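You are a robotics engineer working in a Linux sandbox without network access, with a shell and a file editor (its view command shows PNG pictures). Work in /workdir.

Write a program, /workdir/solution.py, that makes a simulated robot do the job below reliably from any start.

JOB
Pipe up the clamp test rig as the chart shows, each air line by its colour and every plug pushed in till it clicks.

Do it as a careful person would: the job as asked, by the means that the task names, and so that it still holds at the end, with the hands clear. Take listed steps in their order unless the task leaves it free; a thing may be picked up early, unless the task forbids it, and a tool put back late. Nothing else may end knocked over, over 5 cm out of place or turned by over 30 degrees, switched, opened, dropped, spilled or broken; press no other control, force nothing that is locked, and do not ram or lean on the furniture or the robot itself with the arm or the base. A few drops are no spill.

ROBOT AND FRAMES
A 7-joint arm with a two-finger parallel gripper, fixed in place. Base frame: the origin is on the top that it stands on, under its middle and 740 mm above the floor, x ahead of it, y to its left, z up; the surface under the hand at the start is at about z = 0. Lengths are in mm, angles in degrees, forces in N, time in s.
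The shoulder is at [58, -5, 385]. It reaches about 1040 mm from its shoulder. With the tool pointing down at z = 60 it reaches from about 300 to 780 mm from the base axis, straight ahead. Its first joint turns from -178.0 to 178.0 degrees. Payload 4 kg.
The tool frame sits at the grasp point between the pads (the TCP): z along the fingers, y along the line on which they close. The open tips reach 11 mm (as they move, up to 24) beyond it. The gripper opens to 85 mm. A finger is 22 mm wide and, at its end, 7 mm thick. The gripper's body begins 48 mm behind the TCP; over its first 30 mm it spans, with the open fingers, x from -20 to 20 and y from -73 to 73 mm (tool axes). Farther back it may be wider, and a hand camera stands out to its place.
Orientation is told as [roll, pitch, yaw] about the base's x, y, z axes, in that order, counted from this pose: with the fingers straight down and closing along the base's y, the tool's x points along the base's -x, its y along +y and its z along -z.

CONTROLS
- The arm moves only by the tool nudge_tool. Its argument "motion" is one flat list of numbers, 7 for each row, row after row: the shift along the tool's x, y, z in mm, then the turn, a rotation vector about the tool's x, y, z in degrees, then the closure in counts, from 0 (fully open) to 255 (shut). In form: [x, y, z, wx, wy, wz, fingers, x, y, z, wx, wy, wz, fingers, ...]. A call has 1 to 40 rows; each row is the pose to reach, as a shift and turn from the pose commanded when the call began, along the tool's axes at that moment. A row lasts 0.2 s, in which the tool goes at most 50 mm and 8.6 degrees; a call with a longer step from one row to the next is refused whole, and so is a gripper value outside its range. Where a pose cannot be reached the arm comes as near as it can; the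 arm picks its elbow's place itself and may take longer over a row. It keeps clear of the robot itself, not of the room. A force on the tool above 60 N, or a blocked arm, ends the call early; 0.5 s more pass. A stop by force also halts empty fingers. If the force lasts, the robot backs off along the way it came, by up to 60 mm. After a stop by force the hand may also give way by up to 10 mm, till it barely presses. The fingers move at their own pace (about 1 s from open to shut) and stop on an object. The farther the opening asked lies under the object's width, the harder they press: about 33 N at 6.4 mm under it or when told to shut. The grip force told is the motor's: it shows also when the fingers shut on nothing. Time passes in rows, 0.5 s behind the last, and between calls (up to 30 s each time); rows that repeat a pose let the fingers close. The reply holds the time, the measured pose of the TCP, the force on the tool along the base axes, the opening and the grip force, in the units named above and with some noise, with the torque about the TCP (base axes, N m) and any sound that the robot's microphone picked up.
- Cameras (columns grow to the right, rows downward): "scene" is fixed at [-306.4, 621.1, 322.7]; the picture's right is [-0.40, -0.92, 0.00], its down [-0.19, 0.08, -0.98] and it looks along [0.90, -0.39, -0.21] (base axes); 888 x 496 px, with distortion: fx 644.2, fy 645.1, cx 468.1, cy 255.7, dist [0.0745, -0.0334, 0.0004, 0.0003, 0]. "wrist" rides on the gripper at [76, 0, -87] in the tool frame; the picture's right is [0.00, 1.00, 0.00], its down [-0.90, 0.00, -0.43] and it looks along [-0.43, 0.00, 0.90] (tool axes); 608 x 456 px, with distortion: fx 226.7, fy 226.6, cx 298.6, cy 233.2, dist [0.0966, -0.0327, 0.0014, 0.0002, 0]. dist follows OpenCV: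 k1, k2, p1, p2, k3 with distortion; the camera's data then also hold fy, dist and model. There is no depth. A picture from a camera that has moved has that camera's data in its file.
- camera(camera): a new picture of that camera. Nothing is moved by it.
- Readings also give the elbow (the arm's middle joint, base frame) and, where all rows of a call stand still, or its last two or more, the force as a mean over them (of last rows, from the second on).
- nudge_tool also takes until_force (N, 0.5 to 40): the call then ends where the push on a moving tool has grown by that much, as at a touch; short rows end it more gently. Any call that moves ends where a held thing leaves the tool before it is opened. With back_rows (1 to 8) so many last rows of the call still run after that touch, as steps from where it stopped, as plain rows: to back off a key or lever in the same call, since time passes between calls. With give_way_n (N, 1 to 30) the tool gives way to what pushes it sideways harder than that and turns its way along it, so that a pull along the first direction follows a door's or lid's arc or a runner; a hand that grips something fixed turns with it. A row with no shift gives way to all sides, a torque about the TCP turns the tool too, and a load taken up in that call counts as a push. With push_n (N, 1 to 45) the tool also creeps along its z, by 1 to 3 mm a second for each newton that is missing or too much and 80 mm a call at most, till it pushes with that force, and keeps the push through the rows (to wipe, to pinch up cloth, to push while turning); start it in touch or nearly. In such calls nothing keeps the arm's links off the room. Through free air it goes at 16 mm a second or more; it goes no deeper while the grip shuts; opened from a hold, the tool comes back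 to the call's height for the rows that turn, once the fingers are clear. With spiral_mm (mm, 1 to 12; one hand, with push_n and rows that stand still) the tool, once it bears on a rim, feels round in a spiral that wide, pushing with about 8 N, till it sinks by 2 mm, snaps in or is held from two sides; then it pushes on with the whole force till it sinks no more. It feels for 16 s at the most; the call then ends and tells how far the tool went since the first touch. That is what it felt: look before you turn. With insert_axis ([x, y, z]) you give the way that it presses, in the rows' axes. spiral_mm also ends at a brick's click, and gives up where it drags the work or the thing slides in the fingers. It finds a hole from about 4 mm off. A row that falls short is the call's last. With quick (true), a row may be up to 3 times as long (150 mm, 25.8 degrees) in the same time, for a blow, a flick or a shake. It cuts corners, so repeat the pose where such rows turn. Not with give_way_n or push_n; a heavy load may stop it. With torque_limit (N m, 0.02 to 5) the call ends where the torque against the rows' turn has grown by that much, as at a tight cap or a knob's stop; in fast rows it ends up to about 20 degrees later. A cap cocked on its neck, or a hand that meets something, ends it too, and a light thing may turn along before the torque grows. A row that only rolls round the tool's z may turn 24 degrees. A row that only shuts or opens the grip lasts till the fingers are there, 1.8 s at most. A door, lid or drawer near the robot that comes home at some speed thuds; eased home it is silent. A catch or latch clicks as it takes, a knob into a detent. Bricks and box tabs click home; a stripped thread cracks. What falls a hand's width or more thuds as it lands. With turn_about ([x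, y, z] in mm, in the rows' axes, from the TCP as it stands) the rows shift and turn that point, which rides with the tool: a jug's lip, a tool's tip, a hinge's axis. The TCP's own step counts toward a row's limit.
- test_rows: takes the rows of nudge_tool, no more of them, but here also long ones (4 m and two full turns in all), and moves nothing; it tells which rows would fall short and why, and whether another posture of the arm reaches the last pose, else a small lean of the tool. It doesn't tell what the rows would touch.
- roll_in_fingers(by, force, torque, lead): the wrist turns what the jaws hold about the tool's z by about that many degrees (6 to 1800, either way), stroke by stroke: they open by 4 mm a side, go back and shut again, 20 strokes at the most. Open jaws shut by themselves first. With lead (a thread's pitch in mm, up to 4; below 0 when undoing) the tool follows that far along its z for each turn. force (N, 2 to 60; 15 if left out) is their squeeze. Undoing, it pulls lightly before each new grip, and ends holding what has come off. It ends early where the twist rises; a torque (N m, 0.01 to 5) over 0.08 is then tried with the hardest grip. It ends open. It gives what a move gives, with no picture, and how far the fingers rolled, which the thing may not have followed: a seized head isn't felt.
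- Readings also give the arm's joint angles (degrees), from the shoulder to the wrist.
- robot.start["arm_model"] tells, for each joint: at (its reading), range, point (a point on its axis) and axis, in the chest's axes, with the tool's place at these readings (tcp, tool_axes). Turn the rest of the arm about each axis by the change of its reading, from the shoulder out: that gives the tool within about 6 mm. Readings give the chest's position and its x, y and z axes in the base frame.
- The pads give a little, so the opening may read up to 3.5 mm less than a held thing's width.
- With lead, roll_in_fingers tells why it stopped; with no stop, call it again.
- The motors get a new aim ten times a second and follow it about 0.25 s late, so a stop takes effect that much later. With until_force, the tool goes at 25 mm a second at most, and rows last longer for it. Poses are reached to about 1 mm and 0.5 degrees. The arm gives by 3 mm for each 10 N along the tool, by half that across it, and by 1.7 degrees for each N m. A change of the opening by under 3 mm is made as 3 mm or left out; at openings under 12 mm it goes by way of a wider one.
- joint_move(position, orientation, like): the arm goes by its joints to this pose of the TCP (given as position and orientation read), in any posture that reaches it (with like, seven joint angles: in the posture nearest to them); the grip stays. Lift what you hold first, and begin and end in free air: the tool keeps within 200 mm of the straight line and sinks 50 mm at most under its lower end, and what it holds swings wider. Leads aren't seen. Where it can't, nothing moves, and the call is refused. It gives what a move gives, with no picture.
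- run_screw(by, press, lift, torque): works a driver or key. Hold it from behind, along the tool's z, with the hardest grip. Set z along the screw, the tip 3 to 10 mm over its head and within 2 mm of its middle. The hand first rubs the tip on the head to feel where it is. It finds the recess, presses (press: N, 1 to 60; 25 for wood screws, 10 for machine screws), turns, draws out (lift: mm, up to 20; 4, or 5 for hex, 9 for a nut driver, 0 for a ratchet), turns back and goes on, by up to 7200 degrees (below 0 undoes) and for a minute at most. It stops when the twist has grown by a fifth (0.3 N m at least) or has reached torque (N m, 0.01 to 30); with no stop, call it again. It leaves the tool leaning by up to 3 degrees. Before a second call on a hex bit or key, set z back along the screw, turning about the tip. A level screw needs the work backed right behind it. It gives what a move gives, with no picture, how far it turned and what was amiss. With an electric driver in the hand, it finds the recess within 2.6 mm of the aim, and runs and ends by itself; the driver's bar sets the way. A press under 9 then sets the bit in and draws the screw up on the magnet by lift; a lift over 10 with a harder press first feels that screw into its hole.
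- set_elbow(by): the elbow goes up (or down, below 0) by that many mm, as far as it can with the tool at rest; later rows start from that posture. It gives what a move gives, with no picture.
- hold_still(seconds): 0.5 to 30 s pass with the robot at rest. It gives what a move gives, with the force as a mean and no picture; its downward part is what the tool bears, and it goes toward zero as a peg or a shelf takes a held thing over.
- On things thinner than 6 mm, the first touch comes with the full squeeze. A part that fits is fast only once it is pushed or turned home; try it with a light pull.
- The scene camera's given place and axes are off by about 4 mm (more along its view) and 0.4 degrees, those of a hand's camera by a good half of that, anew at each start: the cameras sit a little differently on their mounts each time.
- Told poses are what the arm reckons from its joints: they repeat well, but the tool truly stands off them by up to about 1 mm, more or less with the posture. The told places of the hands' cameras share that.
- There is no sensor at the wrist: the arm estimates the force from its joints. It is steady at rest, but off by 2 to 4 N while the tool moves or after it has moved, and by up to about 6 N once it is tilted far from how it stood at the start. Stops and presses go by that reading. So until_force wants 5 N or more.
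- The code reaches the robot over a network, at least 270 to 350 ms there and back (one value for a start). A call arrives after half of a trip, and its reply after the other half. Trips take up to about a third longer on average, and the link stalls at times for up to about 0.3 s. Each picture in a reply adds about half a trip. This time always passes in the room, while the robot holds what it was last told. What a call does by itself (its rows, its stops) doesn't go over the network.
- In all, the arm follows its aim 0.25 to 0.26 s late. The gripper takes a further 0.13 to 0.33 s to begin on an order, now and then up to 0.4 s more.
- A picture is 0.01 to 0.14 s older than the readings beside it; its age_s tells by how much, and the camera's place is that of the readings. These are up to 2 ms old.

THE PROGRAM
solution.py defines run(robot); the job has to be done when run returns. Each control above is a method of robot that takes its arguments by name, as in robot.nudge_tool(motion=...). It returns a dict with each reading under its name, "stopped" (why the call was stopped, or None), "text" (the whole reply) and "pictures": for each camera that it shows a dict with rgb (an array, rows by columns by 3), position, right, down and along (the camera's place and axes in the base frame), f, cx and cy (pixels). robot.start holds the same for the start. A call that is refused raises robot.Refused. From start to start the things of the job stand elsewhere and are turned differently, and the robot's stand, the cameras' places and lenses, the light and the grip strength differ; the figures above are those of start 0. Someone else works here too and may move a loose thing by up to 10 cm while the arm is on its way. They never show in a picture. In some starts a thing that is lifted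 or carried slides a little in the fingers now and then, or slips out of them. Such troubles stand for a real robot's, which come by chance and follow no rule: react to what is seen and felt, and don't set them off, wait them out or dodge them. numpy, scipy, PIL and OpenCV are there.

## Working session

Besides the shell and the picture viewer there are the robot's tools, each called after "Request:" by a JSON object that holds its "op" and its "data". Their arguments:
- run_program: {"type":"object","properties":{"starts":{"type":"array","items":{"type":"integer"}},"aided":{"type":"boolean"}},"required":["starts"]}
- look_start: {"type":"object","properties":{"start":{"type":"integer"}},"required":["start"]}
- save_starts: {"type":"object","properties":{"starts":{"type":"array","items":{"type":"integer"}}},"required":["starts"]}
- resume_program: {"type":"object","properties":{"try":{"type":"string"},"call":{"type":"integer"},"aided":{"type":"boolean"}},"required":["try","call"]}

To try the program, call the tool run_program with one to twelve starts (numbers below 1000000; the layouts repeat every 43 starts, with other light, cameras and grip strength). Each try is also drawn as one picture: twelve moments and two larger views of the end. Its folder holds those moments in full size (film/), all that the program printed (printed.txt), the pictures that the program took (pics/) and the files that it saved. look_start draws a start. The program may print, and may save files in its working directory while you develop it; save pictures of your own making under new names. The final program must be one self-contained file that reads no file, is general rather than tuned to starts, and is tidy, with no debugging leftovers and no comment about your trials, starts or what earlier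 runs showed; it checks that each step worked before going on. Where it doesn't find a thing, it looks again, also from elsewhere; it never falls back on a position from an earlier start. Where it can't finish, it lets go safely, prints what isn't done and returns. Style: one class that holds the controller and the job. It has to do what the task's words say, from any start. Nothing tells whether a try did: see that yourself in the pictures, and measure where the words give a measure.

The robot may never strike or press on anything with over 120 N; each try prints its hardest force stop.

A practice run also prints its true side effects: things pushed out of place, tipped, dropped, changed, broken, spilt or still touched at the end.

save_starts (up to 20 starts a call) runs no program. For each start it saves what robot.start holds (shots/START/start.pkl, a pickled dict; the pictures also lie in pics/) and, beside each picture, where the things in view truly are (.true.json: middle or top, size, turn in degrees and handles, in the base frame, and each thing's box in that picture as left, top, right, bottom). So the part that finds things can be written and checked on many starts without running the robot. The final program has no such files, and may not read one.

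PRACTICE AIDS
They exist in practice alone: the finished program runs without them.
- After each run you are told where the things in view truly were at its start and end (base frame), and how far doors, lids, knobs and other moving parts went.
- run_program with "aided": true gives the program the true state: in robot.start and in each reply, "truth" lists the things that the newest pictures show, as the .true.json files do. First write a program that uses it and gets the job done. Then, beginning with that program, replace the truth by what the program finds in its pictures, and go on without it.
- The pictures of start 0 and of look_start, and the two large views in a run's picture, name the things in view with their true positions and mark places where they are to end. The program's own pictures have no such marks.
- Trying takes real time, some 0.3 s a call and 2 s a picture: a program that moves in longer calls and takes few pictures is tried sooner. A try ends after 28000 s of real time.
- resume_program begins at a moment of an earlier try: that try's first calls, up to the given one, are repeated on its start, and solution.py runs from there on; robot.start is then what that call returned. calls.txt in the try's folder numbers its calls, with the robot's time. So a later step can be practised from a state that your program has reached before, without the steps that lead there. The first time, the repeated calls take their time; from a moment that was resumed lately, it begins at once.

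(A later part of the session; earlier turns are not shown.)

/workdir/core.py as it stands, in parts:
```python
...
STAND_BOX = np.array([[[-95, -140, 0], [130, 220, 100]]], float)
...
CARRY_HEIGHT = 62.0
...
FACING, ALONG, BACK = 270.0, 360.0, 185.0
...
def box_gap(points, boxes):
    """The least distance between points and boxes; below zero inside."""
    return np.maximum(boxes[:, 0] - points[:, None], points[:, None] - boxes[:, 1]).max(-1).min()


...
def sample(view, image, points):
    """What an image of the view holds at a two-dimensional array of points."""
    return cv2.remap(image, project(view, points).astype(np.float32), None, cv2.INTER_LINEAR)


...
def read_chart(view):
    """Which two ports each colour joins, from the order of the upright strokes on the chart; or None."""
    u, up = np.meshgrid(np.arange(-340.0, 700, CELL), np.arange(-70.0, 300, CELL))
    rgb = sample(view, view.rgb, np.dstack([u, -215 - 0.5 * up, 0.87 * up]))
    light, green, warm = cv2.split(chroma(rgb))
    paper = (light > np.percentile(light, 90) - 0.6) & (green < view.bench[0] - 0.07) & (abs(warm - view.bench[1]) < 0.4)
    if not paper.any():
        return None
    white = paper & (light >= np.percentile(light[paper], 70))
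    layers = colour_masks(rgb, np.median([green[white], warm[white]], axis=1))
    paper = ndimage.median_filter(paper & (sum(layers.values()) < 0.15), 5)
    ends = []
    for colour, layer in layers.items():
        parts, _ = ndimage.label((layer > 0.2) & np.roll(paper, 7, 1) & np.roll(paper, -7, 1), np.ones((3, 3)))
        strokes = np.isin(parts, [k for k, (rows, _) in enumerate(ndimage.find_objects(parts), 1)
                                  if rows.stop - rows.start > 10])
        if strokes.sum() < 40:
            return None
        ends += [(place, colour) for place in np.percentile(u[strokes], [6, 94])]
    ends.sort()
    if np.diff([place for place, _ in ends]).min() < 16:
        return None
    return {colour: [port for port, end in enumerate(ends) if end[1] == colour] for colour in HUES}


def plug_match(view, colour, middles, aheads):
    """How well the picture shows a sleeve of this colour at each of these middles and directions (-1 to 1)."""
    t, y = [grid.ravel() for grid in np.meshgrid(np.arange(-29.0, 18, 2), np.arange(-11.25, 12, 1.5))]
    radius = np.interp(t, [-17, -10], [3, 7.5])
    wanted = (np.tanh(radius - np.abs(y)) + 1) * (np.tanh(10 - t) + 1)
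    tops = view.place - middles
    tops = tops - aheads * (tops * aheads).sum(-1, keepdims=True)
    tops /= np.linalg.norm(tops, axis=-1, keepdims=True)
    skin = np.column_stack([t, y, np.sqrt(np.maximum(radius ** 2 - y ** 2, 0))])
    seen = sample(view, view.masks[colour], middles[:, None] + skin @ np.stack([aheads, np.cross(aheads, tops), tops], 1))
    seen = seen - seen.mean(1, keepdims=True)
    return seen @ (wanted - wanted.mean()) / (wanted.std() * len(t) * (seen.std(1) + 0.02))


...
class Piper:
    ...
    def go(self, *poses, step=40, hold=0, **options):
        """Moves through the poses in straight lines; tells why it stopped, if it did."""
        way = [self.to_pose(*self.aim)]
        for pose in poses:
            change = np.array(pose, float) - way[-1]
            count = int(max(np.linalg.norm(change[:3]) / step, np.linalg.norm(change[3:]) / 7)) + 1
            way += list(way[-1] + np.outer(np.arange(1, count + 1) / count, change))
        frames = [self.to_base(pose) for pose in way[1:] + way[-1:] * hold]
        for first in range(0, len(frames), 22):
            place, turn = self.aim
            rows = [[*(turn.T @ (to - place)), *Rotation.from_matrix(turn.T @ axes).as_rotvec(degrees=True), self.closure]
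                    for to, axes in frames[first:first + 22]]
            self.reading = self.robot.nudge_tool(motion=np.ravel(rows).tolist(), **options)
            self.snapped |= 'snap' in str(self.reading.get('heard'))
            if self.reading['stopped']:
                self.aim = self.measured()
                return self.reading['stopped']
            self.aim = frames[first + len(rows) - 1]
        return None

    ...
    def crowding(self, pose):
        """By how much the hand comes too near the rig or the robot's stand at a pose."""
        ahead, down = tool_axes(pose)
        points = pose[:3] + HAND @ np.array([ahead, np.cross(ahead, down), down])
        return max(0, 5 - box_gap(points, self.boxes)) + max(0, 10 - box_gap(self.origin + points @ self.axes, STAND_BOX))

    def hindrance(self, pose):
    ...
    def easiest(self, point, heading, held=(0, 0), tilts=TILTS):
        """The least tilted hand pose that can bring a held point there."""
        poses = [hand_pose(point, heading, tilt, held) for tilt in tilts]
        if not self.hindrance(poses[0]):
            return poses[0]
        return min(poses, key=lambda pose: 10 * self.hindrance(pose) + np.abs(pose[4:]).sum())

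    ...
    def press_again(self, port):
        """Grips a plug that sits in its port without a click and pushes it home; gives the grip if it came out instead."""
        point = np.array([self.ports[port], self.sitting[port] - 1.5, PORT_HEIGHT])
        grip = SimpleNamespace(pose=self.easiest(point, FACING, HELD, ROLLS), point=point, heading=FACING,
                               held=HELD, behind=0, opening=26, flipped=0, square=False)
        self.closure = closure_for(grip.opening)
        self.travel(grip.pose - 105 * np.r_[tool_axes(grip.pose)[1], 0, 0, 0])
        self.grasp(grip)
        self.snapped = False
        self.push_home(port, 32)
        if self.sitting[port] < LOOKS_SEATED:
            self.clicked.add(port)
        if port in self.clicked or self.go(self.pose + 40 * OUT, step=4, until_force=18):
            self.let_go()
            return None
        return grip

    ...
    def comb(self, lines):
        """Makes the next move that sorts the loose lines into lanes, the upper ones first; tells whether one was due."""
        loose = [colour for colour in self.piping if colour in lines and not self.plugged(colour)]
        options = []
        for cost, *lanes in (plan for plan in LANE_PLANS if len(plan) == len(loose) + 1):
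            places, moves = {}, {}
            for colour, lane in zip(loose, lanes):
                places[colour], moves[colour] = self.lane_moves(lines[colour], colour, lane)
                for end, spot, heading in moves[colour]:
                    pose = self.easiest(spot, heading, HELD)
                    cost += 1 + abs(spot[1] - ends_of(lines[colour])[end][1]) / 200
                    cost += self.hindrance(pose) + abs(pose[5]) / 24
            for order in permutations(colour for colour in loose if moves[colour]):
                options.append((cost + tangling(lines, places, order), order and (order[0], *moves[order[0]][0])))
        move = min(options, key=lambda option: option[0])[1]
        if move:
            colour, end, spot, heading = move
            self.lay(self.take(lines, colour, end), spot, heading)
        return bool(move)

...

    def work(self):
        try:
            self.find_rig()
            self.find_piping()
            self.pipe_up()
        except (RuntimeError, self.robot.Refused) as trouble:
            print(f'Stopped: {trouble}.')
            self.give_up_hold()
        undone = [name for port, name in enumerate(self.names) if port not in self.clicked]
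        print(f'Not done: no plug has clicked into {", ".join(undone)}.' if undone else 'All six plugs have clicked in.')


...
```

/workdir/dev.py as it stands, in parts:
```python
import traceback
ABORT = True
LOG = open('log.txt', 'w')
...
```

Request:
{"op": "run_program", "data": {"starts": [110,115,104,54,100,103,88,71,96,107], "aided": true}}

```text
start 110: the program ran to its end; ended at 1126 s after 661 calls; force stops 0; side effects: none; picture: runs/020_start110/film.png
truly, at the start (base frame, mm): blue air line middle [520.0, 395.0, 4.0]; blue air plug middle [706.0, 410.0, 8.0], turned -86.0 degrees; blue air plug middle [333.0, 381.0, 8.0], turned -85.0 degrees; red air line middle [283.0, 439.0, 6.0]; red air plug middle [465.0, 401.0, 8.0], turned -112.0 degrees; red air plug middle [96.0, 456.0, 8.0], turned -92.0 degrees; yellow air line middle [346.0, 418.0, 4.0]; yellow air plug middle [537.0, 484.0, 8.0], turned -72.0 degrees; yellow air plug middle [154.0, 360.0, 8.0], turned -74.0 degrees
truly, at the end (base frame, mm): blue air line middle [567.0, 405.0, 35.0]; blue air plug middle [635.0, 310.0, 45.0], turned -179.0 degrees; blue air plug middle [485.0, 310.0, 45.0], turned -2.0 degrees; red air line middle [382.0, 408.0, 33.0]; red air plug middle [440.0, 310.0, 45.0], turned -178.0 degrees; red air plug middle [318.0, 310.0, 45.0], turned 5.0 degrees; yellow air line middle [307.0, 411.0, 36.0]; yellow air plug middle [395.0, 310.0, 45.0], turned 0.0 degrees; yellow air plug middle [222.0, 310.0, 45.0], turned 0.0 degrees
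Trying again: stopped in row 4: the held thing left the tool; the commanded pose is now the measured one.
Trying again: stopped in row 4: the held thing left the tool; the commanded pose is now the measured one.
All six plugs have clicked in.

start 115: the program ran to its end; ended at 900 s after 529 calls; force stops 0; side effects: none; picture: runs/020_start115/film.png
truly, at the start (base frame, mm): blue air line middle [460.0, 384.0, 4.0]; blue air plug middle [647.0, 389.0, 8.0], turned -88.0 degrees; blue air plug middle [273.0, 379.0, 8.0], turned -88.0 degrees; red air line middle [358.0, 431.0, 6.0]; red air plug middle [522.0, 519.0, 8.0], turned -55.0 degrees; red air plug middle [181.0, 377.0, 8.0], turned -78.0 degrees; yellow air line middle [439.0, 447.0, 4.0]; yellow air plug middle [641.0, 443.0, 8.0], turned -88.0 degrees; yellow air plug middle [237.0, 454.0, 8.0], turned -91.0 degrees; piping chart middle [542.0, 74.0, 133.0], turned 175.0 degrees
truly, at the end (base frame, mm): blue air line middle [566.0, 406.0, 36.0]; blue air plug middle [635.0, 310.0, 45.0], turned -179.0 degrees; blue air plug middle [485.0, 310.0, 45.0], turned -2.0 degrees; red air line middle [381.0, 408.0, 33.0]; red air plug middle [440.0, 310.0, 45.0], turned -177.0 degrees; red air plug middle [318.0, 310.0, 45.0], turned 1.0 degrees; yellow air line middle [305.0, 411.0, 38.0]; yellow air plug middle [395.0, 310.0, 45.0], turned 0.0 degrees; yellow air plug middle [222.0, 310.0, 45.0], turned 1.0 degrees; piping chart middle [542.0, 74.0, 133.0], turned 175.0 degrees
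All six plugs have clicked in.

start 104: the program ran to its end; ended at 885 s after 511 calls; force stops 0; side effects: none; picture: runs/020_start104/film.png
truly, at the start (base frame, mm): blue air line middle [438.0, 252.0, 4.0]; blue air plug middle [625.0, 245.0, 8.0], turned -92.0 degrees; blue air plug middle [251.0, 260.0, 8.0], turned -92.0 degrees; red air line middle [439.0, 355.0, 6.0]; red air plug middle [609.0, 430.0, 8.0], turned -59.0 degrees; red air plug middle [258.0, 316.0, 8.0], turned -84.0 degrees; yellow air line middle [521.0, 354.0, 4.0]; yellow air plug middle [718.0, 310.0, 8.0], turned -105.0 degrees; yellow air plug middle [322.0, 386.0, 8.0], turned -98.0 degrees; piping chart middle [422.0, -100.0, 133.0], turned -175.0 degrees
truly, at the end (base frame, mm): blue air line middle [567.0, 305.0, 35.0]; blue air plug middle [635.0, 210.0, 45.0], turned -179.0 degrees; blue air plug middle [485.0, 210.0, 45.0], turned -1.0 degrees; red air line middle [382.0, 307.0, 33.0]; red air plug middle [440.0, 210.0, 45.0], turned -177.0 degrees; red air plug middle [318.0, 210.0, 45.0], turned 1.0 degrees; yellow air line middle [306.0, 310.0, 36.0]; yellow air plug middle [395.0, 210.0, 45.0], turned 0.0 degrees; yellow air plug middle [222.0, 210.0, 45.0], turned 0.0 degrees
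All six plugs have clicked in.

start 54: the program ran to its end; ended at 937 s after 544 calls; force stops 0; side effects: none; picture: runs/020_start54/film.png
truly, at the start (base frame, mm): blue air line middle [532.0, 236.0, 4.0]; blue air plug middle [719.0, 239.0, 8.0], turned -90.0 degrees; blue air plug middle [346.0, 238.0, 8.0], turned -94.0 degrees; red air line middle [285.0, 276.0, 4.0]; red air plug middle [471.0, 262.0, 8.0], turned -91.0 degrees; red air plug middle [100.0, 303.0, 8.0], turned -100.0 degrees; yellow air line middle [495.0, 374.0, 4.0]; yellow air plug middle [695.0, 398.0, 8.0], turned -83.0 degrees; yellow air plug middle [294.0, 350.0, 8.0], turned -83.0 degrees
truly, at the end (base frame, mm): blue air line middle [568.0, 305.0, 33.0]; blue air plug middle [635.0, 210.0, 45.0], turned -180.0 degrees; blue air plug middle [485.0, 210.0, 45.0], turned 0.0 degrees; red air line middle [386.0, 306.0, 29.0]; red air plug middle [440.0, 210.0, 45.0], turned -179.0 degrees; red air plug middle [318.0, 210.0, 45.0], turned 1.0 degrees; yellow air line middle [315.0, 311.0, 32.0]; yellow air plug middle [395.0, 210.0, 45.0], turned -180.0 degrees; yellow air plug middle [222.0, 210.0, 45.0], turned -3.0 degrees; piping chart middle [510.0, -44.0, 133.0], turned -176.0 degrees
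All six plugs have clicked in.

start 100: the program ran to its end; ended at 814 s after 433 calls; force stops 0; side effects: none; picture: runs/020_start100/film.png
truly, at the start (base frame, mm): blue air line middle [436.0, -30.0, 5.0]; blue air plug middle [586.0, -143.0, 8.0], turned -125.0 degrees; blue air plug middle [296.0, 92.0, 14.0], turned -131.0 degrees; red air line middle [303.0, 84.0, 4.0]; red air plug middle [459.0, -18.0, 8.0], turned -123.0 degrees; red air plug middle [144.0, 184.0, 8.0], turned -122.0 degrees; yellow air line middle [571.0, -76.0, 4.0]; yellow air plug middle [690.0, -239.0, 8.0], turned -144.0 degrees; yellow air plug middle [453.0, 88.0, 8.0], turned -144.0 degrees; piping chart middle [263.0, -371.0, 133.0], turned 126.0 degrees
truly, at the end (base frame, mm): blue air line middle [547.0, -115.0, 33.0]; blue air plug middle [527.0, -230.0, 45.0], turned 135.0 degrees; blue air plug middle [421.0, -124.0, 45.0], turned -44.0 degrees; red air line middle [418.0, 15.0, 30.0]; red air plug middle [389.0, -92.0, 45.0], turned 136.0 degrees; red air plug middle [303.0, -5.0, 45.0], turned -44.0 degrees; yellow air line middle [372.0, 68.0, 32.0]; yellow air plug middle [357.0, -60.0, 45.0], turned 137.0 degrees; yellow air plug middle [235.0, 62.0, 45.0], turned -45.0 degrees
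All six plugs have clicked in.

start 103: the program ran to its end; ended at 952 s after 560 calls; force stops 0; side effects: none; picture: runs/020_start103/film.png
truly, at the start (base frame, mm): blue air line middle [283.0, 405.0, 5.0]; blue air plug middle [296.0, 219.0, 8.0], turned -175.0 degrees; blue air plug middle [276.0, 592.0, 14.0], turned -177.0 degrees; red air line middle [277.0, 626.0, 8.0]; red air plug middle [254.0, 443.0, 8.0], turned -10.0 degrees; red air plug middle [266.0, 812.0, 8.0], turned -175.0 degrees; yellow air line middle [300.0, 474.0, 4.0]; yellow air plug middle [338.0, 276.0, 8.0], turned -171.0 degrees; yellow air plug middle [255.0, 671.0, 8.0], turned -167.0 degrees; piping chart middle [-103.0, 457.0, 133.0], turned 95.0 degrees
truly, at the end (base frame, mm): blue air line middle [306.0, 344.0, 40.0]; blue air plug middle [210.0, 265.0, 45.0], turned 89.0 degrees; blue air plug middle [210.0, 415.0, 45.0], turned 90.0 degrees; red air line middle [307.0, 515.0, 35.0]; red air plug middle [210.0, 460.0, 45.0], turned 88.0 degrees; red air plug middle [210.0, 582.0, 45.0], turned -90.0 degrees; yellow air line middle [311.0, 586.0, 31.0]; yellow air plug middle [210.0, 505.0, 45.0], turned 90.0 degrees; yellow air plug middle [210.0, 678.0, 45.0], turned -89.0 degrees
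Trying again: the red line does not lie as it seemed.
Trying again: stopped in row 2: the held thing left the tool; the commanded pose is now the measured one.
Trying again: the red line does not lie as it seemed.
All six plugs have clicked in.

start 88: the program ran to its end; ended at 859 s after 436 calls; force stops 0; side effects: none; picture: runs/020_start88/film.png
truly, at the start (base frame, mm): blue air line middle [428.0, -18.0, 4.0]; blue air plug middle [307.0, -161.0, 8.0], turned 139.0 degrees; blue air plug middle [544.0, 129.0, 8.0], turned 144.0 degrees; red air line middle [583.0, 173.0, 4.0]; red air plug middle [485.0, 14.0, 8.0], turned 148.0 degrees; red air plug middle [680.0, 333.0, 8.0], turned 149.0 degrees; yellow air line middle [539.0, -38.0, 4.0]; yellow air plug middle [405.0, -190.0, 8.0], turned 138.0 degrees; yellow air plug middle [673.0, 113.0, 8.0], turned 138.0 degrees; piping chart middle [297.0, 382.0, 133.0], turned 59.0 degrees
truly, at the end (base frame, mm): blue air line middle [380.0, -51.0, 33.0]; blue air plug middle [265.0, -32.0, 45.0], turned 47.0 degrees; blue air plug middle [371.0, 74.0, 45.0], turned -133.0 degrees; red air line middle [511.0, 76.0, 33.0]; red air plug middle [403.0, 106.0, 45.0], turned 46.0 degrees; red air plug middle [489.0, 192.0, 45.0], turned -135.0 degrees; yellow air line middle [563.0, 124.0, 30.0]; yellow air plug middle [435.0, 138.0, 45.0], turned 46.0 degrees; yellow air plug middle [557.0, 260.0, 45.0], turned -135.0 degrees
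All six plugs have clicked in.

start 71: the program ran to its end; ended at 799 s after 414 calls; force stops 0; side effects: none; picture: runs/020_start71/film.png
truly, at the start (base frame, mm): blue air line middle [536.0, -142.0, 4.0]; blue air plug middle [664.0, -278.0, 8.0], turned -137.0 degrees; blue air plug middle [408.0, -5.0, 8.0], turned -137.0 degrees; red air line middle [361.0, -9.0, 4.0]; red air plug middle [489.0, -146.0, 8.0], turned -137.0 degrees; red air plug middle [234.0, 127.0, 8.0], turned -137.0 degrees; yellow air line middle [455.0, 41.0, 4.0]; yellow air plug middle [624.0, -70.0, 8.0], turned -123.0 degrees; yellow air plug middle [287.0, 153.0, 8.0], turned -123.0 degrees
truly, at the end (base frame, mm): blue air line middle [582.0, -150.0, 33.0]; blue air plug middle [562.0, -265.0, 45.0], turned 135.0 degrees; blue air plug middle [456.0, -159.0, 45.0], turned -44.0 degrees; red air line middle [454.0, -20.0, 30.0]; red air plug middle [424.0, -127.0, 45.0], turned 136.0 degrees; red air plug middle [338.0, -41.0, 45.0], turned -42.0 degrees; yellow air line middle [407.0, 33.0, 32.0]; yellow air plug middle [393.0, -95.0, 45.0], turned 137.0 degrees; yellow air plug middle [270.0, 27.0, 45.0], turned -44.0 degrees
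All six plugs have clicked in.

start 96: the program ran to its end; ended at 990 s after 520 calls; force stops 0; side effects: none; picture: runs/020_start96/film.png
truly, at the start (base frame, mm): blue air line middle [496.0, -122.0, 4.0]; blue air plug middle [645.0, -233.0, 8.0], turned -131.0 degrees; blue air plug middle [337.0, -24.0, 8.0], turned -120.0 degrees; red air line middle [457.0, -24.0, 4.0]; red air plug middle [594.0, -152.0, 8.0], turned -133.0 degrees; red air plug middle [317.0, 100.0, 8.0], turned -131.0 degrees; yellow air line middle [566.0, -42.0, 4.0]; yellow air plug middle [714.0, -180.0, 8.0], turned -133.0 degrees; yellow air plug middle [419.0, 96.0, 8.0], turned -133.0 degrees
truly, at the end (base frame, mm): blue air line middle [573.0, -140.0, 41.0]; blue air plug middle [562.0, -265.0, 45.0], turned 135.0 degrees; blue air plug middle [456.0, -159.0, 45.0], turned 135.0 degrees; red air line middle [454.0, -20.0, 31.0]; red air plug middle [425.0, -127.0, 45.0], turned 135.0 degrees; red air plug middle [338.0, -41.0, 45.0], turned -42.0 degrees; yellow air line middle [407.0, 33.0, 33.0]; yellow air plug middle [393.0, -95.0, 45.0], turned 135.0 degrees; yellow air plug middle [270.0, 27.0, 45.0], turned -45.0 degrees; piping chart middle [318.0, -353.0, 133.0], turned 141.0 degrees
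Trying again: the fingers did not close on the line.
All six plugs have clicked in.

start 107: the program ran to its end; ended at 731 s after 391 calls; force stops 0; side effects: none; picture: runs/020_start107/film.png
truly, at the start (base frame, mm): blue air line middle [426.0, 96.0, 4.0]; blue air plug middle [294.0, -37.0, 8.0], turned 135.0 degrees; blue air plug middle [557.0, 229.0, 8.0], turned 135.0 degrees; red air line middle [520.0, 78.0, 4.0]; red air plug middle [407.0, -71.0, 8.0], turned 143.0 degrees; red air plug middle [632.0, 227.0, 8.0], turned 143.0 degrees; yellow air line middle [468.0, -80.0, 4.0]; yellow air plug middle [345.0, -240.0, 8.0], turned 142.0 degrees; yellow air plug middle [592.0, 80.0, 8.0], turned 142.0 degrees
truly, at the end (base frame, mm): blue air line middle [380.0, -52.0, 32.0]; blue air plug middle [265.0, -32.0, 45.0], turned 47.0 degrees; blue air plug middle [371.0, 74.0, 45.0], turned -133.0 degrees; red air line middle [511.0, 76.0, 33.0]; red air plug middle [403.0, 106.0, 45.0], turned 47.0 degrees; red air plug middle [489.0, 192.0, 45.0], turned -135.0 degrees; yellow air line middle [563.0, 123.0, 30.0]; yellow air plug middle [435.0, 138.0, 45.0], turned 44.0 degrees; yellow air plug middle [557.0, 260.0, 45.0], turned -135.0 degrees
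Trying again: the fingers did not close on the line.
All six plugs have clicked in.
```

```bash
cd /workdir; cp core.py core_v3.py; python - <<'EOF'
import ast, re, collections
src = open('core.py').read(); t = ast.parse(src)
names = collections.Counter(re.findall(r'[A-Za-z_]\w*', re.sub(r'""".*?"""|#[^\n]*', '', src, flags=re.S)))
print('once:', [n for n in names if names[n] == 1 and (n.isupper() or any(isinstance(x, ast.FunctionDef) and x.name == n for x in ast.walk(t)))])
for f in ast.walk(t):
    if isinstance(f, ast.FunctionDef):
        st = {x.id for x in ast.walk(f) if isinstance(x, ast.Name) and isinstance(x.ctx, ast.Store)} | {a.arg for a in f.args.args}
        ld = {x.id for x in ast.walk(f) if isinstance(x, ast.Name) and isinstance(x.ctx, ast.Load)}
        if st - ld - {'_'}: print(f.name, st - ld)
print([ (k+1, len(l)) for k, l in enumerate(src.splitlines()) if len(l) > 120])
print([w for w in ('truth', 'open(', 'imwrite', 'pickle', 'start ') if w in src])
EOF
sed -n 745,790p core.py
```

```text
once: ['P', 'A', 'B', 'CLAMP', 'FREE', 'INTER_LINEAR', 'TM_CCOEFF_NORMED', '__init__', 'run']
[(247, 121), (276, 122), (475, 122), (594, 122), (785, 122), (808, 123), (871, 121), (977, 121)]
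['start ']
        self.let_go()

    # Plugging in

    def plugged(self, colour):
        """The ports that a line has clicked into."""
        return self.clicked & set(self.piping[colour])

    def plug_in(self, grip, colour, port, forwards):
        """Carries the held plug round to a port and pushes it in; tells whether it went in."""
        u, held = self.ports[port], grip.held
        turns = [(70, 100, 45), (15, 62, 15)] if forwards else [(-5, 78, -70), (-5, 58, -35)]
        bends = [self.easiest([u + du, n, CARRY_HEIGHT], FACING + turn, held, ROLLS) for du, n, turn in turns]
        tilt = self.easiest([u, PLUG_TIP, PORT_HEIGHT], FACING, held, ROLLS)[4:]
        touch = hand_pose([u, PLUG_TIP, PORT_HEIGHT], FACING, tilt, held)
        way = self.detour(*bends, touch + 16 * OUT + (CARRY_HEIGHT - PORT_HEIGHT) * RAISE)

        lifted = self.pose + LIFT
        self.carry(lifted, step=15)
        self.carry(*self.detour(lifted, bends[0]), *way, touch + 10 * OUT, step=20)
        slid = sleeve_ends(self.look(), colour, self.pose, held) - SLEEVE_ENDS
        if np.abs(slid).max() < 6.5:
            touch += slid.mean() * OUT
            self.move(touch + 6 * OUT)
            self.settle(touch + 6 * OUT)
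            if self.enter(touch[1]):
                self.push_home(port, 24)
                self.let_go()
                return True
        self.go(self.pose)
        self.move(way[-1], step=15)
        if self.plugged(colour):
            self.carry(*self.detour(way[-1], *bends[::-1]), step=15)
        else:
            self.draw_back(held)
        return False

    def draw_back(self, held):
        """Turns the held plug away from the rig with a pull on its line, so that the free end stays on the bench."""
        here = self.pose
        poses = [self.easiest([here[0] - pull, 70, CARRY_HEIGHT + 15], FACING - 92, held) for pull in range(160, -1, -20)]
        self.carry(*self.detour(here, min(poses, key=self.hindrance)), step=15)

    def enter(self, touch):
        """Feels the held plug's tip into the socket ahead, which it meets at this n; tells whether it is in."""
        self.snapped = False
```

```bash
cd /workdir; python - <<'EOF'
s = open('core.py').read()
def rep(a, b):
    global s
    assert s.count(a) == 1, a
    s = s.replace(a, b)
rep("""    paper = (light > np.percentile(light, 90) - 0.6) & (green < view.bench[0] - 0.07) & (abs(warm - view.bench[1]) < 0.4)
""", """    grey = (green < view.bench[0] - 0.07) & (np.abs(warm - view.bench[1]) < 0.4)
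    paper = grey & (light > np.percentile(light, 90) - 0.6)
""")
rep("""    seen = sample(view, view.masks[colour], middles[:, None] + skin @ np.stack([aheads, np.cross(aheads, tops), tops], 1))
""", """    frames = np.stack([aheads, np.cross(aheads, tops), tops], 1)
    seen = sample(view, view.masks[colour], middles[:, None] + skin @ frames)
""")
rep("""            rows = [[*(turn.T @ (to - place)), *Rotation.from_matrix(turn.T @ axes).as_rotvec(degrees=True), self.closure]
                    for to, axes in frames[first:first + 22]]
""", """            rows = [[*(turn.T @ (to - place)), *Rotation.from_matrix(turn.T @ axes).as_rotvec(degrees=True),
                     self.closure] for to, axes in frames[first:first + 22]]
""")
rep("""        return max(0, 5 - box_gap(points, self.boxes)) + max(0, 10 - box_gap(self.origin + points @ self.axes, STAND_BOX))
""", """        to_rig, to_stand = box_gap(points, self.boxes), box_gap(self.origin + points @ self.axes, STAND_BOX)
        return max(0, 5 - to_rig) + max(0, 10 - to_stand)
""")
rep("""        poses = [self.easiest([here[0] - pull, 70, CARRY_HEIGHT + 15], FACING - 92, held) for pull in range(160, -1, -20)]
""", """        poses = [self.easiest([here[0] - pull, 70, CARRY_HEIGHT + 15], FACING - 92, held)
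                 for pull in range(160, -1, -20)]
""")
rep('''"""Grips a plug that sits in its port without a click and pushes it home; gives the grip if it came out instead."""''',
    '''"""Pushes home a plug that sits in its port without a click; gives the grip if it came out instead."""''')
rep('''"""Makes the next move that sorts the loose lines into lanes, the upper ones first; tells whether one was due."""''',
    '''"""Makes the next move that sorts the loose lines into lanes, upper ones first; tells whether one was due."""''')
rep("""        undone = [name for port, name in enumerate(self.names) if port not in self.clicked]
        print(f'Not done: no plug has clicked into {", ".join(undone)}.' if undone else 'All six plugs have clicked in.')
""", """        undone = ', '.join(name for port, name in enumerate(self.names) if port not in self.clicked)
        print(f'Not done: no plug has clicked into {undone}.' if undone else 'All six plugs have clicked in.')
""")
rep("""    def work(self):
""", '''    def work(self):
        """Does the job and tells what is left undone."""
''')
open('core.py', 'w').write(s)
print(max(len(l) for l in s.splitlines()))
EOF
cp core.py solution.py; python -c "import solution"; sed -i 's/^ABORT = True/ABORT = False/' dev.py
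cat > chk.py <<'EOF'
EOF
rm chk.py
```

```text
120
```

Request:
{"op": "run_program", "data": {"starts": [430,432,434,436,438,441,443,446,449,452,455,458], "aided": false}}

```text
start 430: the program ran to its end; ended at 574 s after 318 calls; force stops 0; side effects: none; picture: runs/021_start430/film.png
truly, at the start (base frame, mm): blue air line middle [608.0, 245.0, 4.0]; blue air plug middle [795.0, 253.0, 8.0], turned -88.0 degrees; blue air plug middle [421.0, 237.0, 8.0], turned -88.0 degrees; red air line middle [365.0, 306.0, 4.0]; red air plug middle [552.0, 308.0, 8.0], turned -90.0 degrees; red air plug middle [178.0, 305.0, 8.0], turned -90.0 degrees; yellow air line middle [546.0, 382.0, 4.0]; yellow air plug middle [748.0, 398.0, 8.0], turned -86.0 degrees; yellow air plug middle [345.0, 366.0, 8.0], turned -86.0 degrees
truly, at the end (base frame, mm): blue air line middle [566.0, 306.0, 36.0]; blue air plug middle [635.0, 210.0, 45.0], turned 180.0 degrees; blue air plug middle [485.0, 210.0, 45.0], turned -1.0 degrees; red air line middle [385.0, 307.0, 31.0]; red air plug middle [440.0, 210.0, 45.0], turned 180.0 degrees; red air plug middle [318.0, 210.0, 45.0], turned 2.0 degrees; yellow air line middle [312.0, 312.0, 36.0]; yellow air plug middle [395.0, 210.0, 45.0], turned -180.0 degrees; yellow air plug middle [222.0, 210.0, 45.0], turned -178.0 degrees
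All six plugs have clicked in.

start 432: the program ran to its end; ended at 376 s after 210 calls; force stops 0; side effects: none; picture: runs/021_start432/film.png
truly, at the start (base frame, mm): blue air line middle [428.0, -18.0, 4.0]; blue air plug middle [307.0, -161.0, 8.0], turned 139.0 degrees; blue air plug middle [544.0, 129.0, 8.0], turned 144.0 degrees; red air line middle [583.0, 173.0, 4.0]; red air plug middle [485.0, 14.0, 8.0], turned 148.0 degrees; red air plug middle [680.0, 333.0, 8.0], turned 149.0 degrees; yellow air line middle [539.0, -38.0, 4.0]; yellow air plug middle [405.0, -190.0, 8.0], turned 138.0 degrees; yellow air plug middle [673.0, 113.0, 8.0], turned 138.0 degrees; piping chart middle [297.0, 382.0, 133.0], turned 59.0 degrees
truly, at the end (base frame, mm): blue air line middle [380.0, -51.0, 33.0]; blue air plug middle [265.0, -32.0, 45.0], turned 48.0 degrees; blue air plug middle [371.0, 74.0, 45.0], turned -133.0 degrees; red air line middle [510.0, 76.0, 33.0]; red air plug middle [403.0, 106.0, 45.0], turned 44.0 degrees; red air plug middle [489.0, 192.0, 45.0], turned -133.0 degrees; yellow air line middle [562.0, 123.0, 30.0]; yellow air plug middle [435.0, 138.0, 45.0], turned 46.0 degrees; yellow air plug middle [557.0, 260.0, 45.0], turned -136.0 degrees
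All six plugs have clicked in.

start 434: the program ran to its end; ended at 442 s after 239 calls; force stops 0; side effects: none; picture: runs/021_start434/film.png
truly, at the start (base frame, mm): blue air line middle [466.0, 36.0, 4.0]; blue air plug middle [344.0, -105.0, 8.0], turned 138.0 degrees; blue air plug middle [588.0, 179.0, 8.0], turned 139.0 degrees; red air line middle [523.0, 80.0, 6.0]; red air plug middle [380.0, -41.0, 8.0], turned 124.0 degrees; red air plug middle [664.0, 203.0, 8.0], turned 132.0 degrees; yellow air line middle [497.0, -50.0, 4.0]; yellow air plug middle [361.0, -199.0, 8.0], turned 138.0 degrees; yellow air plug middle [634.0, 99.0, 8.0], turned 138.0 degrees; piping chart middle [281.0, 401.0, 133.0], turned 47.0 degrees
truly, at the end (base frame, mm): blue air line middle [380.0, -51.0, 33.0]; blue air plug middle [265.0, -32.0, 45.0], turned 47.0 degrees; blue air plug middle [371.0, 74.0, 45.0], turned -133.0 degrees; red air line middle [511.0, 76.0, 33.0]; red air plug middle [403.0, 106.0, 45.0], turned 46.0 degrees; red air plug middle [490.0, 192.0, 45.0], turned -133.0 degrees; yellow air line middle [563.0, 123.0, 30.0]; yellow air plug middle [435.0, 138.0, 45.0], turned 45.0 degrees; yellow air plug middle [557.0, 260.0, 45.0], turned -134.0 degrees
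All six plugs have clicked in.

start 436: the program ran to its end; ended at 462 s after 235 calls; force stops 0; side effects: none; picture: runs/021_start436/film.png
truly, at the start (base frame, mm): blue air line middle [521.0, -99.0, 4.0]; blue air plug middle [673.0, -208.0, 8.0], turned -126.0 degrees; blue air plug middle [369.0, 10.0, 8.0], turned -126.0 degrees; red air line middle [405.0, 29.0, 4.0]; red air plug middle [562.0, -72.0, 8.0], turned -123.0 degrees; red air plug middle [248.0, 130.0, 8.0], turned -123.0 degrees; yellow air line middle [647.0, -99.0, 4.0]; yellow air plug middle [790.0, -241.0, 8.0], turned -135.0 degrees; yellow air plug middle [503.0, 43.0, 8.0], turned -135.0 degrees; piping chart middle [269.0, -409.0, 133.0], turned 131.0 degrees
truly, at the end (base frame, mm): blue air line middle [617.0, -185.0, 34.0]; blue air plug middle [598.0, -300.0, 45.0], turned 135.0 degrees; blue air plug middle [492.0, -194.0, 45.0], turned -45.0 degrees; red air line middle [489.0, -55.0, 31.0]; red air plug middle [460.0, -162.0, 45.0], turned 135.0 degrees; red air plug middle [373.0, -76.0, 45.0], turned -43.0 degrees; yellow air line middle [442.0, -2.0, 34.0]; yellow air plug middle [428.0, -131.0, 45.0], turned 135.0 degrees; yellow air plug middle [306.0, -8.0, 45.0], turned -46.0 degrees
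All six plugs have clicked in.

start 438: the program ran to its end; ended at 393 s after 212 calls; force stops 0; side effects: none; picture: runs/021_start438/film.png
truly, at the start (base frame, mm): blue air line middle [593.0, -223.0, 4.0]; blue air plug middle [733.0, -347.0, 8.0], turned -132.0 degrees; blue air plug middle [454.0, -99.0, 8.0], turned -133.0 degrees; red air line middle [462.0, -90.0, 5.0]; red air plug middle [576.0, -237.0, 8.0], turned -151.0 degrees; red air plug middle [341.0, 53.0, 8.0], turned -139.0 degrees; yellow air line middle [628.0, -187.0, 4.0]; yellow air plug middle [776.0, -324.0, 8.0], turned -133.0 degrees; yellow air plug middle [480.0, -49.0, 8.0], turned -133.0 degrees; piping chart middle [298.0, -375.0, 133.0], turned 125.0 degrees
truly, at the end (base frame, mm): blue air line middle [610.0, -176.0, 39.0]; blue air plug middle [598.0, -300.0, 45.0], turned 136.0 degrees; blue air plug middle [492.0, -194.0, 45.0], turned 135.0 degrees; red air line middle [489.0, -55.0, 31.0]; red air plug middle [460.0, -162.0, 45.0], turned 136.0 degrees; red air plug middle [373.0, -76.0, 45.0], turned -43.0 degrees; yellow air line middle [442.0, -2.0, 33.0]; yellow air plug middle [428.0, -131.0, 45.0], turned 137.0 degrees; yellow air plug middle [306.0, -8.0, 45.0], turned -45.0 degrees; piping chart middle [298.0, -375.0, 133.0], turned 125.0 degrees
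All six plugs have clicked in.

start 441: the program ran to its end; ended at 886 s after 473 calls; force stops 0; side effects: none; picture: runs/021_start441/film.png
truly, at the start (base frame, mm): blue air line middle [532.0, 236.0, 4.0]; blue air plug middle [719.0, 239.0, 8.0], turned -90.0 degrees; blue air plug middle [346.0, 238.0, 8.0], turned -94.0 degrees; red air line middle [285.0, 276.0, 4.0]; red air plug middle [471.0, 262.0, 8.0], turned -91.0 degrees; red air plug middle [100.0, 303.0, 8.0], turned -100.0 degrees; yellow air line middle [495.0, 374.0, 4.0]; yellow air plug middle [695.0, 398.0, 8.0], turned -83.0 degrees; yellow air plug middle [294.0, 350.0, 8.0], turned -83.0 degrees
truly, at the end (base frame, mm): blue air line middle [553.0, 305.0, 41.0]; blue air plug middle [635.0, 210.0, 45.0], turned 0.0 degrees; blue air plug middle [485.0, 210.0, 45.0], turned 19.0 degrees; red air line middle [385.0, 307.0, 30.0]; red air plug middle [440.0, 210.0, 45.0], turned -179.0 degrees; red air plug middle [318.0, 210.0, 45.0], turned 3.0 degrees; yellow air line middle [315.0, 311.0, 33.0]; yellow air plug middle [395.0, 210.0, 45.0], turned -178.0 degrees; yellow air plug middle [222.0, 210.0, 45.0], turned -2.0 degrees; piping chart middle [510.0, -44.0, 133.0], turned -176.0 degrees
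Trying again: the blue line does not lie as it seemed.
Trying again: the blue line does not lie as it seemed.
Trying again: the blue line does not lie as it seemed.
Trying again: stopped in row 8: the held thing left the tool; the commanded pose is now the measured one.
Trying again: stopped in row 4: the held thing left the tool; the commanded pose is now the measured one.
All six plugs have clicked in.

start 443: the program ran to its end; ended at 640 s after 332 calls; force stops 0; side effects: none; picture: runs/021_start443/film.png
truly, at the start (base frame, mm): blue air line middle [583.0, -166.0, 4.0]; blue air plug middle [722.0, -290.0, 8.0], turned -136.0 degrees; blue air plug middle [431.0, -57.0, 8.0], turned -124.0 degrees; red air line middle [484.0, -38.0, 5.0]; red air plug middle [579.0, -197.0, 8.0], turned -161.0 degrees; red air plug middle [363.0, 104.0, 8.0], turned -133.0 degrees; yellow air line middle [537.0, 21.0, 4.0]; yellow air plug middle [662.0, -137.0, 8.0], turned -142.0 degrees; yellow air plug middle [412.0, 180.0, 8.0], turned -142.0 degrees; piping chart middle [352.0, -306.0, 133.0], turned 134.0 degrees
truly, at the end (base frame, mm): blue air line middle [644.0, -140.0, 41.0]; blue air plug middle [633.0, -265.0, 45.0], turned 136.0 degrees; blue air plug middle [527.0, -159.0, 45.0], turned 135.0 degrees; red air line middle [525.0, -19.0, 33.0]; red air plug middle [495.0, -127.0, 45.0], turned 135.0 degrees; red air plug middle [409.0, -41.0, 45.0], turned -45.0 degrees; yellow air line middle [478.0, 33.0, 35.0]; yellow air plug middle [463.0, -95.0, 45.0], turned 135.0 degrees; yellow air plug middle [341.0, 27.0, 45.0], turned -48.0 degrees; piping chart middle [352.0, -306.0, 133.0], turned 134.0 degrees
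Trying again: the fingers did not close on the line.
All six plugs have clicked in.

start 446: the program ran to its end; ended at 482 s after 257 calls; force stops 0; side effects: none; picture: runs/021_start446/film.png
truly, at the start (base frame, mm): blue air line middle [536.0, -67.0, 4.0]; blue air plug middle [699.0, -158.0, 8.0], turned -120.0 degrees; blue air plug middle [370.0, 20.0, 8.0], turned -117.0 degrees; red air line middle [461.0, 14.0, 4.0]; red air plug middle [623.0, -79.0, 8.0], turned -120.0 degrees; red air plug middle [295.0, 102.0, 8.0], turned -115.0 degrees; yellow air line middle [611.0, 22.0, 4.0]; yellow air plug middle [767.0, -107.0, 8.0], turned -130.0 degrees; yellow air plug middle [456.0, 151.0, 8.0], turned -130.0 degrees
truly, at the end (base frame, mm): blue air line middle [642.0, -139.0, 43.0]; blue air plug middle [633.0, -265.0, 45.0], turned -44.0 degrees; blue air plug middle [527.0, -159.0, 45.0], turned 132.0 degrees; red air line middle [525.0, -21.0, 30.0]; red air plug middle [495.0, -127.0, 45.0], turned 135.0 degrees; red air plug middle [409.0, -41.0, 45.0], turned -45.0 degrees; yellow air line middle [478.0, 33.0, 33.0]; yellow air plug middle [463.0, -95.0, 45.0], turned 135.0 degrees; yellow air plug middle [341.0, 27.0, 45.0], turned -47.0 degrees; piping chart middle [248.0, -253.0, 133.0], turned 124.0 degrees
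Trying again: the fingers did not close on the line.
All six plugs have clicked in.

start 449: the program ran to its end; ended at 465 s after 243 calls; force stops 0; side effects: none; picture: runs/021_start449/film.png
truly, at the start (base frame, mm): blue air line middle [517.0, -90.0, 4.0]; blue air plug middle [669.0, -199.0, 8.0], turned -125.0 degrees; blue air plug middle [364.0, 18.0, 8.0], turned -125.0 degrees; red air line middle [468.0, 45.0, 4.0]; red air plug middle [593.0, -94.0, 8.0], turned -138.0 degrees; red air plug middle [343.0, 183.0, 8.0], turned -138.0 degrees; yellow air line middle [580.0, -23.0, 4.0]; yellow air plug middle [729.0, -160.0, 8.0], turned -133.0 degrees; yellow air plug middle [432.0, 114.0, 8.0], turned -133.0 degrees
truly, at the end (base frame, mm): blue air line middle [582.0, -150.0, 33.0]; blue air plug middle [562.0, -265.0, 45.0], turned 135.0 degrees; blue air plug middle [456.0, -159.0, 45.0], turned -44.0 degrees; red air line middle [454.0, -20.0, 30.0]; red air plug middle [424.0, -127.0, 45.0], turned 136.0 degrees; red air plug middle [338.0, -41.0, 45.0], turned -44.0 degrees; yellow air line middle [407.0, 33.0, 31.0]; yellow air plug middle [393.0, -95.0, 45.0], turned 137.0 degrees; yellow air plug middle [270.0, 27.0, 44.0], turned -43.0 degrees; piping chart middle [236.0, -341.0, 133.0], turned 147.0 degrees
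All six plugs have clicked in.

start 452: the program ran to its end; ended at 510 s after 296 calls; force stops 0; side effects: none; picture: runs/021_start452/film.png
truly, at the start (base frame, mm): blue air line middle [443.0, 237.0, 4.0]; blue air plug middle [630.0, 234.0, 8.0], turned -91.0 degrees; blue air plug middle [256.0, 240.0, 8.0], turned -91.0 degrees; red air line middle [344.0, 290.0, 4.0]; red air plug middle [525.0, 333.0, 8.0], turned -77.0 degrees; red air plug middle [162.0, 247.0, 8.0], turned -77.0 degrees; yellow air line middle [481.0, 381.0, 4.0]; yellow air plug middle [679.0, 343.0, 8.0], turned -101.0 degrees; yellow air plug middle [282.0, 419.0, 8.0], turned -101.0 degrees
truly, at the end (base frame, mm): blue air line middle [567.0, 305.0, 34.0]; blue air plug middle [635.0, 210.0, 45.0], turned 180.0 degrees; blue air plug middle [485.0, 210.0, 45.0], turned 3.0 degrees; red air line middle [386.0, 306.0, 29.0]; red air plug middle [440.0, 210.0, 45.0], turned -179.0 degrees; red air plug middle [318.0, 210.0, 45.0], turned 1.0 degrees; yellow air line middle [315.0, 311.0, 33.0]; yellow air plug middle [395.0, 210.0, 45.0], turned 179.0 degrees; yellow air plug middle [222.0, 210.0, 45.0], turned -2.0 degrees; piping chart middle [448.0, -42.0, 133.0], turned -171.0 degrees
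All six plugs have clicked in.

start 455: the program ran to its end; ended at 444 s after 239 calls; force stops 0; side effects: none; picture: runs/021_start455/film.png
truly, at the start (base frame, mm): blue air line middle [430.0, 65.0, 4.0]; blue air plug middle [285.0, -54.0, 8.0], turned 129.0 degrees; blue air plug middle [575.0, 183.0, 8.0], turned 129.0 degrees; red air line middle [576.0, 89.0, 4.0]; red air plug middle [425.0, -22.0, 8.0], turned 126.0 degrees; red air plug middle [727.0, 199.0, 8.0], turned 126.0 degrees; yellow air line middle [496.0, -3.0, 4.0]; yellow air plug middle [329.0, -116.0, 8.0], turned 124.0 degrees; yellow air plug middle [664.0, 110.0, 8.0], turned 124.0 degrees
truly, at the end (base frame, mm): blue air line middle [380.0, -51.0, 33.0]; blue air plug middle [265.0, -32.0, 45.0], turned 46.0 degrees; blue air plug middle [371.0, 74.0, 45.0], turned -133.0 degrees; red air line middle [510.0, 76.0, 34.0]; red air plug middle [403.0, 106.0, 45.0], turned 44.0 degrees; red air plug middle [489.0, 192.0, 45.0], turned -133.0 degrees; yellow air line middle [563.0, 123.0, 30.0]; yellow air plug middle [435.0, 138.0, 45.0], turned 46.0 degrees; yellow air plug middle [557.0, 260.0, 45.0], turned -136.0 degrees
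All six plugs have clicked in.

start 458: the program ran to its end; ended at 402 s after 229 calls; force stops 0; side effects: none; picture: runs/021_start458/film.png
truly, at the start (base frame, mm): blue air line middle [536.0, -142.0, 4.0]; blue air plug middle [664.0, -278.0, 8.0], turned -137.0 degrees; blue air plug middle [408.0, -5.0, 8.0], turned -137.0 degrees; red air line middle [361.0, -9.0, 4.0]; red air plug middle [489.0, -146.0, 8.0], turned -137.0 degrees; red air plug middle [234.0, 127.0, 8.0], turned -137.0 degrees; yellow air line middle [455.0, 41.0, 4.0]; yellow air plug middle [624.0, -70.0, 8.0], turned -123.0 degrees; yellow air plug middle [287.0, 153.0, 8.0], turned -123.0 degrees; piping chart middle [242.0, -376.0, 133.0], turned 129.0 degrees
truly, at the end (base frame, mm): blue air line middle [582.0, -150.0, 33.0]; blue air plug middle [562.0, -265.0, 45.0], turned 135.0 degrees; blue air plug middle [456.0, -159.0, 45.0], turned -43.0 degrees; red air line middle [454.0, -20.0, 30.0]; red air plug middle [425.0, -127.0, 45.0], turned 137.0 degrees; red air plug middle [338.0, -41.0, 45.0], turned -43.0 degrees; yellow air line middle [407.0, 33.0, 31.0]; yellow air plug middle [393.0, -95.0, 45.0], turned 137.0 degrees; yellow air plug middle [270.0, 27.0, 45.0], turned -44.0 degrees
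All six plugs have clicked in.
```

View /workdir/runs/021_start441/film.png

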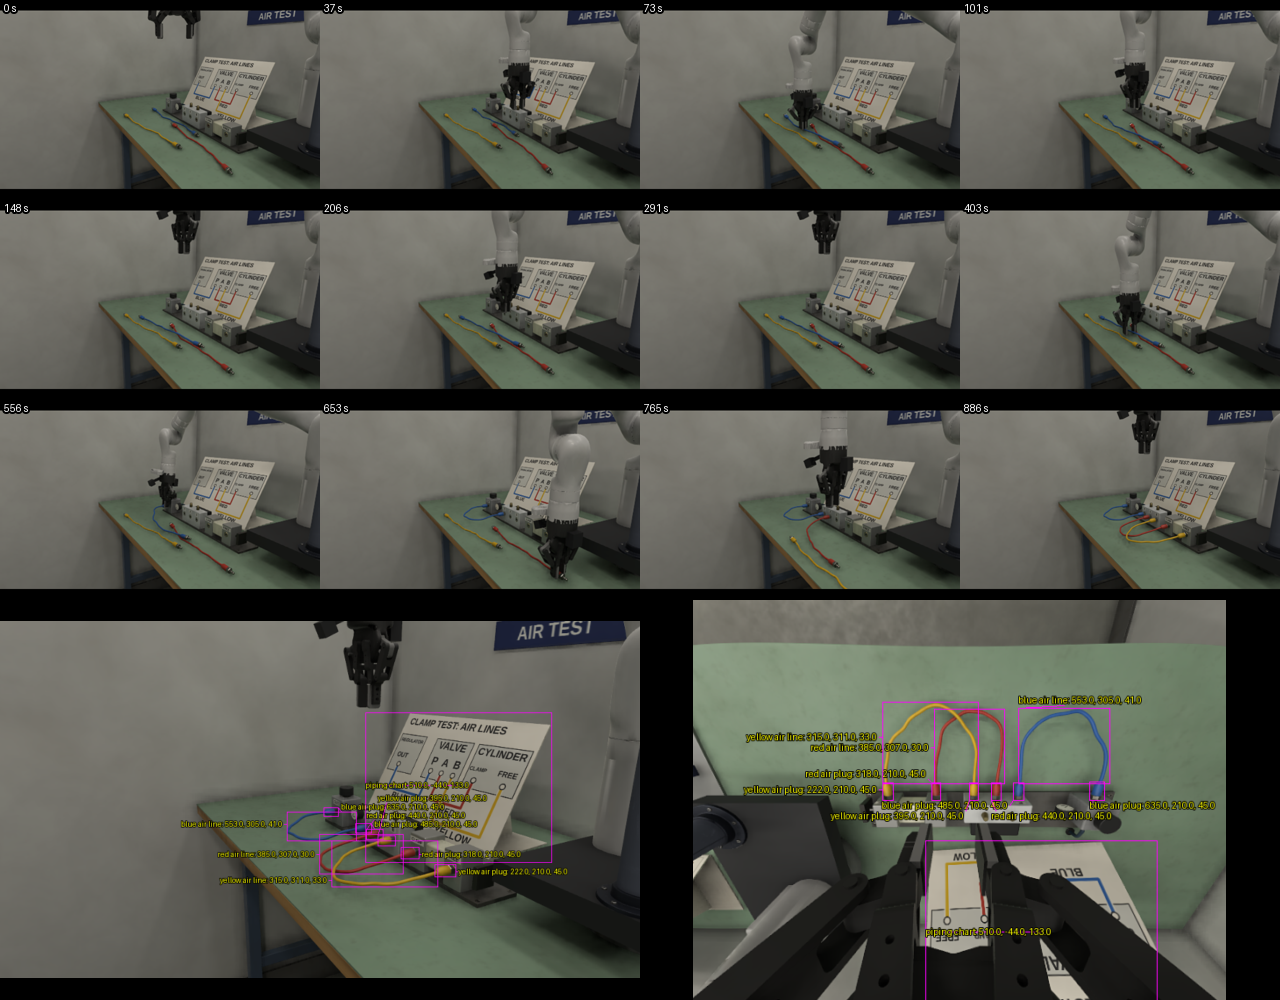

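```bash
cd /workdir; ls runs/021_start441 runs/021_start441/film; ls runs/021_start441/pics | wc -l; ls runs/021_start441/pics | tail -4
```

```text
runs/021_start441:
calls.txt
film
film.png
pics
printed.txt
solution.py

runs/021_start441/film:
00_0s.png
01_37s.png
02_73s.png
03_101s.png
04_148s.png
05_206s.png
06_291s.png
07_403s.png
08_556s.png
09_653s.png
10_765s.png
11_886s.png
156
513_wrist.json
513_wrist.png
527_wrist.json
527_wrist.png
```

```bash
cd /workdir; cat core.py dev.py > solution.py; grep -n "^ABORT" solution.py
```

```text
990:ABORT = False
```

Request:
{"op": "run_program", "data": {"starts": [441,443], "aided": true}}

```text
start 441: the program ran to its end; ended at 507 s after 279 calls; force stops 0; side effects: none; picture: runs/022_start441/film.png
truly, at the start (base frame, mm): blue air line middle [532.0, 236.0, 4.0]; blue air plug middle [719.0, 239.0, 8.0], turned -90.0 degrees; blue air plug middle [346.0, 238.0, 8.0], turned -94.0 degrees; red air line middle [285.0, 276.0, 4.0]; red air plug middle [471.0, 262.0, 8.0], turned -91.0 degrees; red air plug middle [100.0, 303.0, 8.0], turned -100.0 degrees; yellow air line middle [495.0, 374.0, 4.0]; yellow air plug middle [695.0, 398.0, 8.0], turned -83.0 degrees; yellow air plug middle [294.0, 350.0, 8.0], turned -83.0 degrees
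truly, at the end (base frame, mm): blue air line middle [567.0, 305.0, 33.0]; blue air plug middle [635.0, 210.0, 45.0], turned -180.0 degrees; blue air plug middle [485.0, 210.0, 45.0], turned 1.0 degrees; red air line middle [386.0, 307.0, 30.0]; red air plug middle [440.0, 210.0, 45.0], turned 179.0 degrees; red air plug middle [318.0, 210.0, 45.0], turned 1.0 degrees; yellow air line middle [314.0, 311.0, 33.0]; yellow air plug middle [395.0, 210.0, 45.0], turned 179.0 degrees; yellow air plug middle [222.0, 210.0, 45.0], turned -2.0 degrees; piping chart middle [510.0, -44.0, 133.0], turned -176.0 degrees
Trying again: the fingers did not close on the line.
All six plugs have clicked in.

start 443: the program ran to its end; ended at 636 s after 335 calls; force stops 0; side effects: none; picture: runs/022_start443/film.png
truly, at the start (base frame, mm): blue air line middle [583.0, -166.0, 4.0]; blue air plug middle [722.0, -290.0, 8.0], turned -136.0 degrees; blue air plug middle [431.0, -57.0, 8.0], turned -124.0 degrees; red air line middle [484.0, -38.0, 5.0]; red air plug middle [579.0, -197.0, 8.0], turned -161.0 degrees; red air plug middle [363.0, 104.0, 8.0], turned -133.0 degrees; yellow air line middle [537.0, 21.0, 4.0]; yellow air plug middle [662.0, -137.0, 8.0], turned -142.0 degrees; yellow air plug middle [412.0, 180.0, 8.0], turned -142.0 degrees; piping chart middle [352.0, -306.0, 133.0], turned 134.0 degrees
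truly, at the end (base frame, mm): blue air line middle [645.0, -141.0, 41.0]; blue air plug middle [633.0, -265.0, 45.0], turned 137.0 degrees; blue air plug middle [527.0, -159.0, 45.0], turned 135.0 degrees; red air line middle [518.0, -12.0, 35.0]; red air plug middle [495.0, -127.0, 45.0], turned 135.0 degrees; red air plug middle [409.0, -41.0, 45.0], turned 135.0 degrees; yellow air line middle [479.0, 32.0, 37.0]; yellow air plug middle [463.0, -95.0, 45.0], turned 135.0 degrees; yellow air plug middle [341.0, 27.0, 45.0], turned -47.0 degrees; piping chart middle [352.0, -306.0, 133.0], turned 134.0 degrees
Trying again: the fingers did not close on the line.
All six plugs have clicked in.
```

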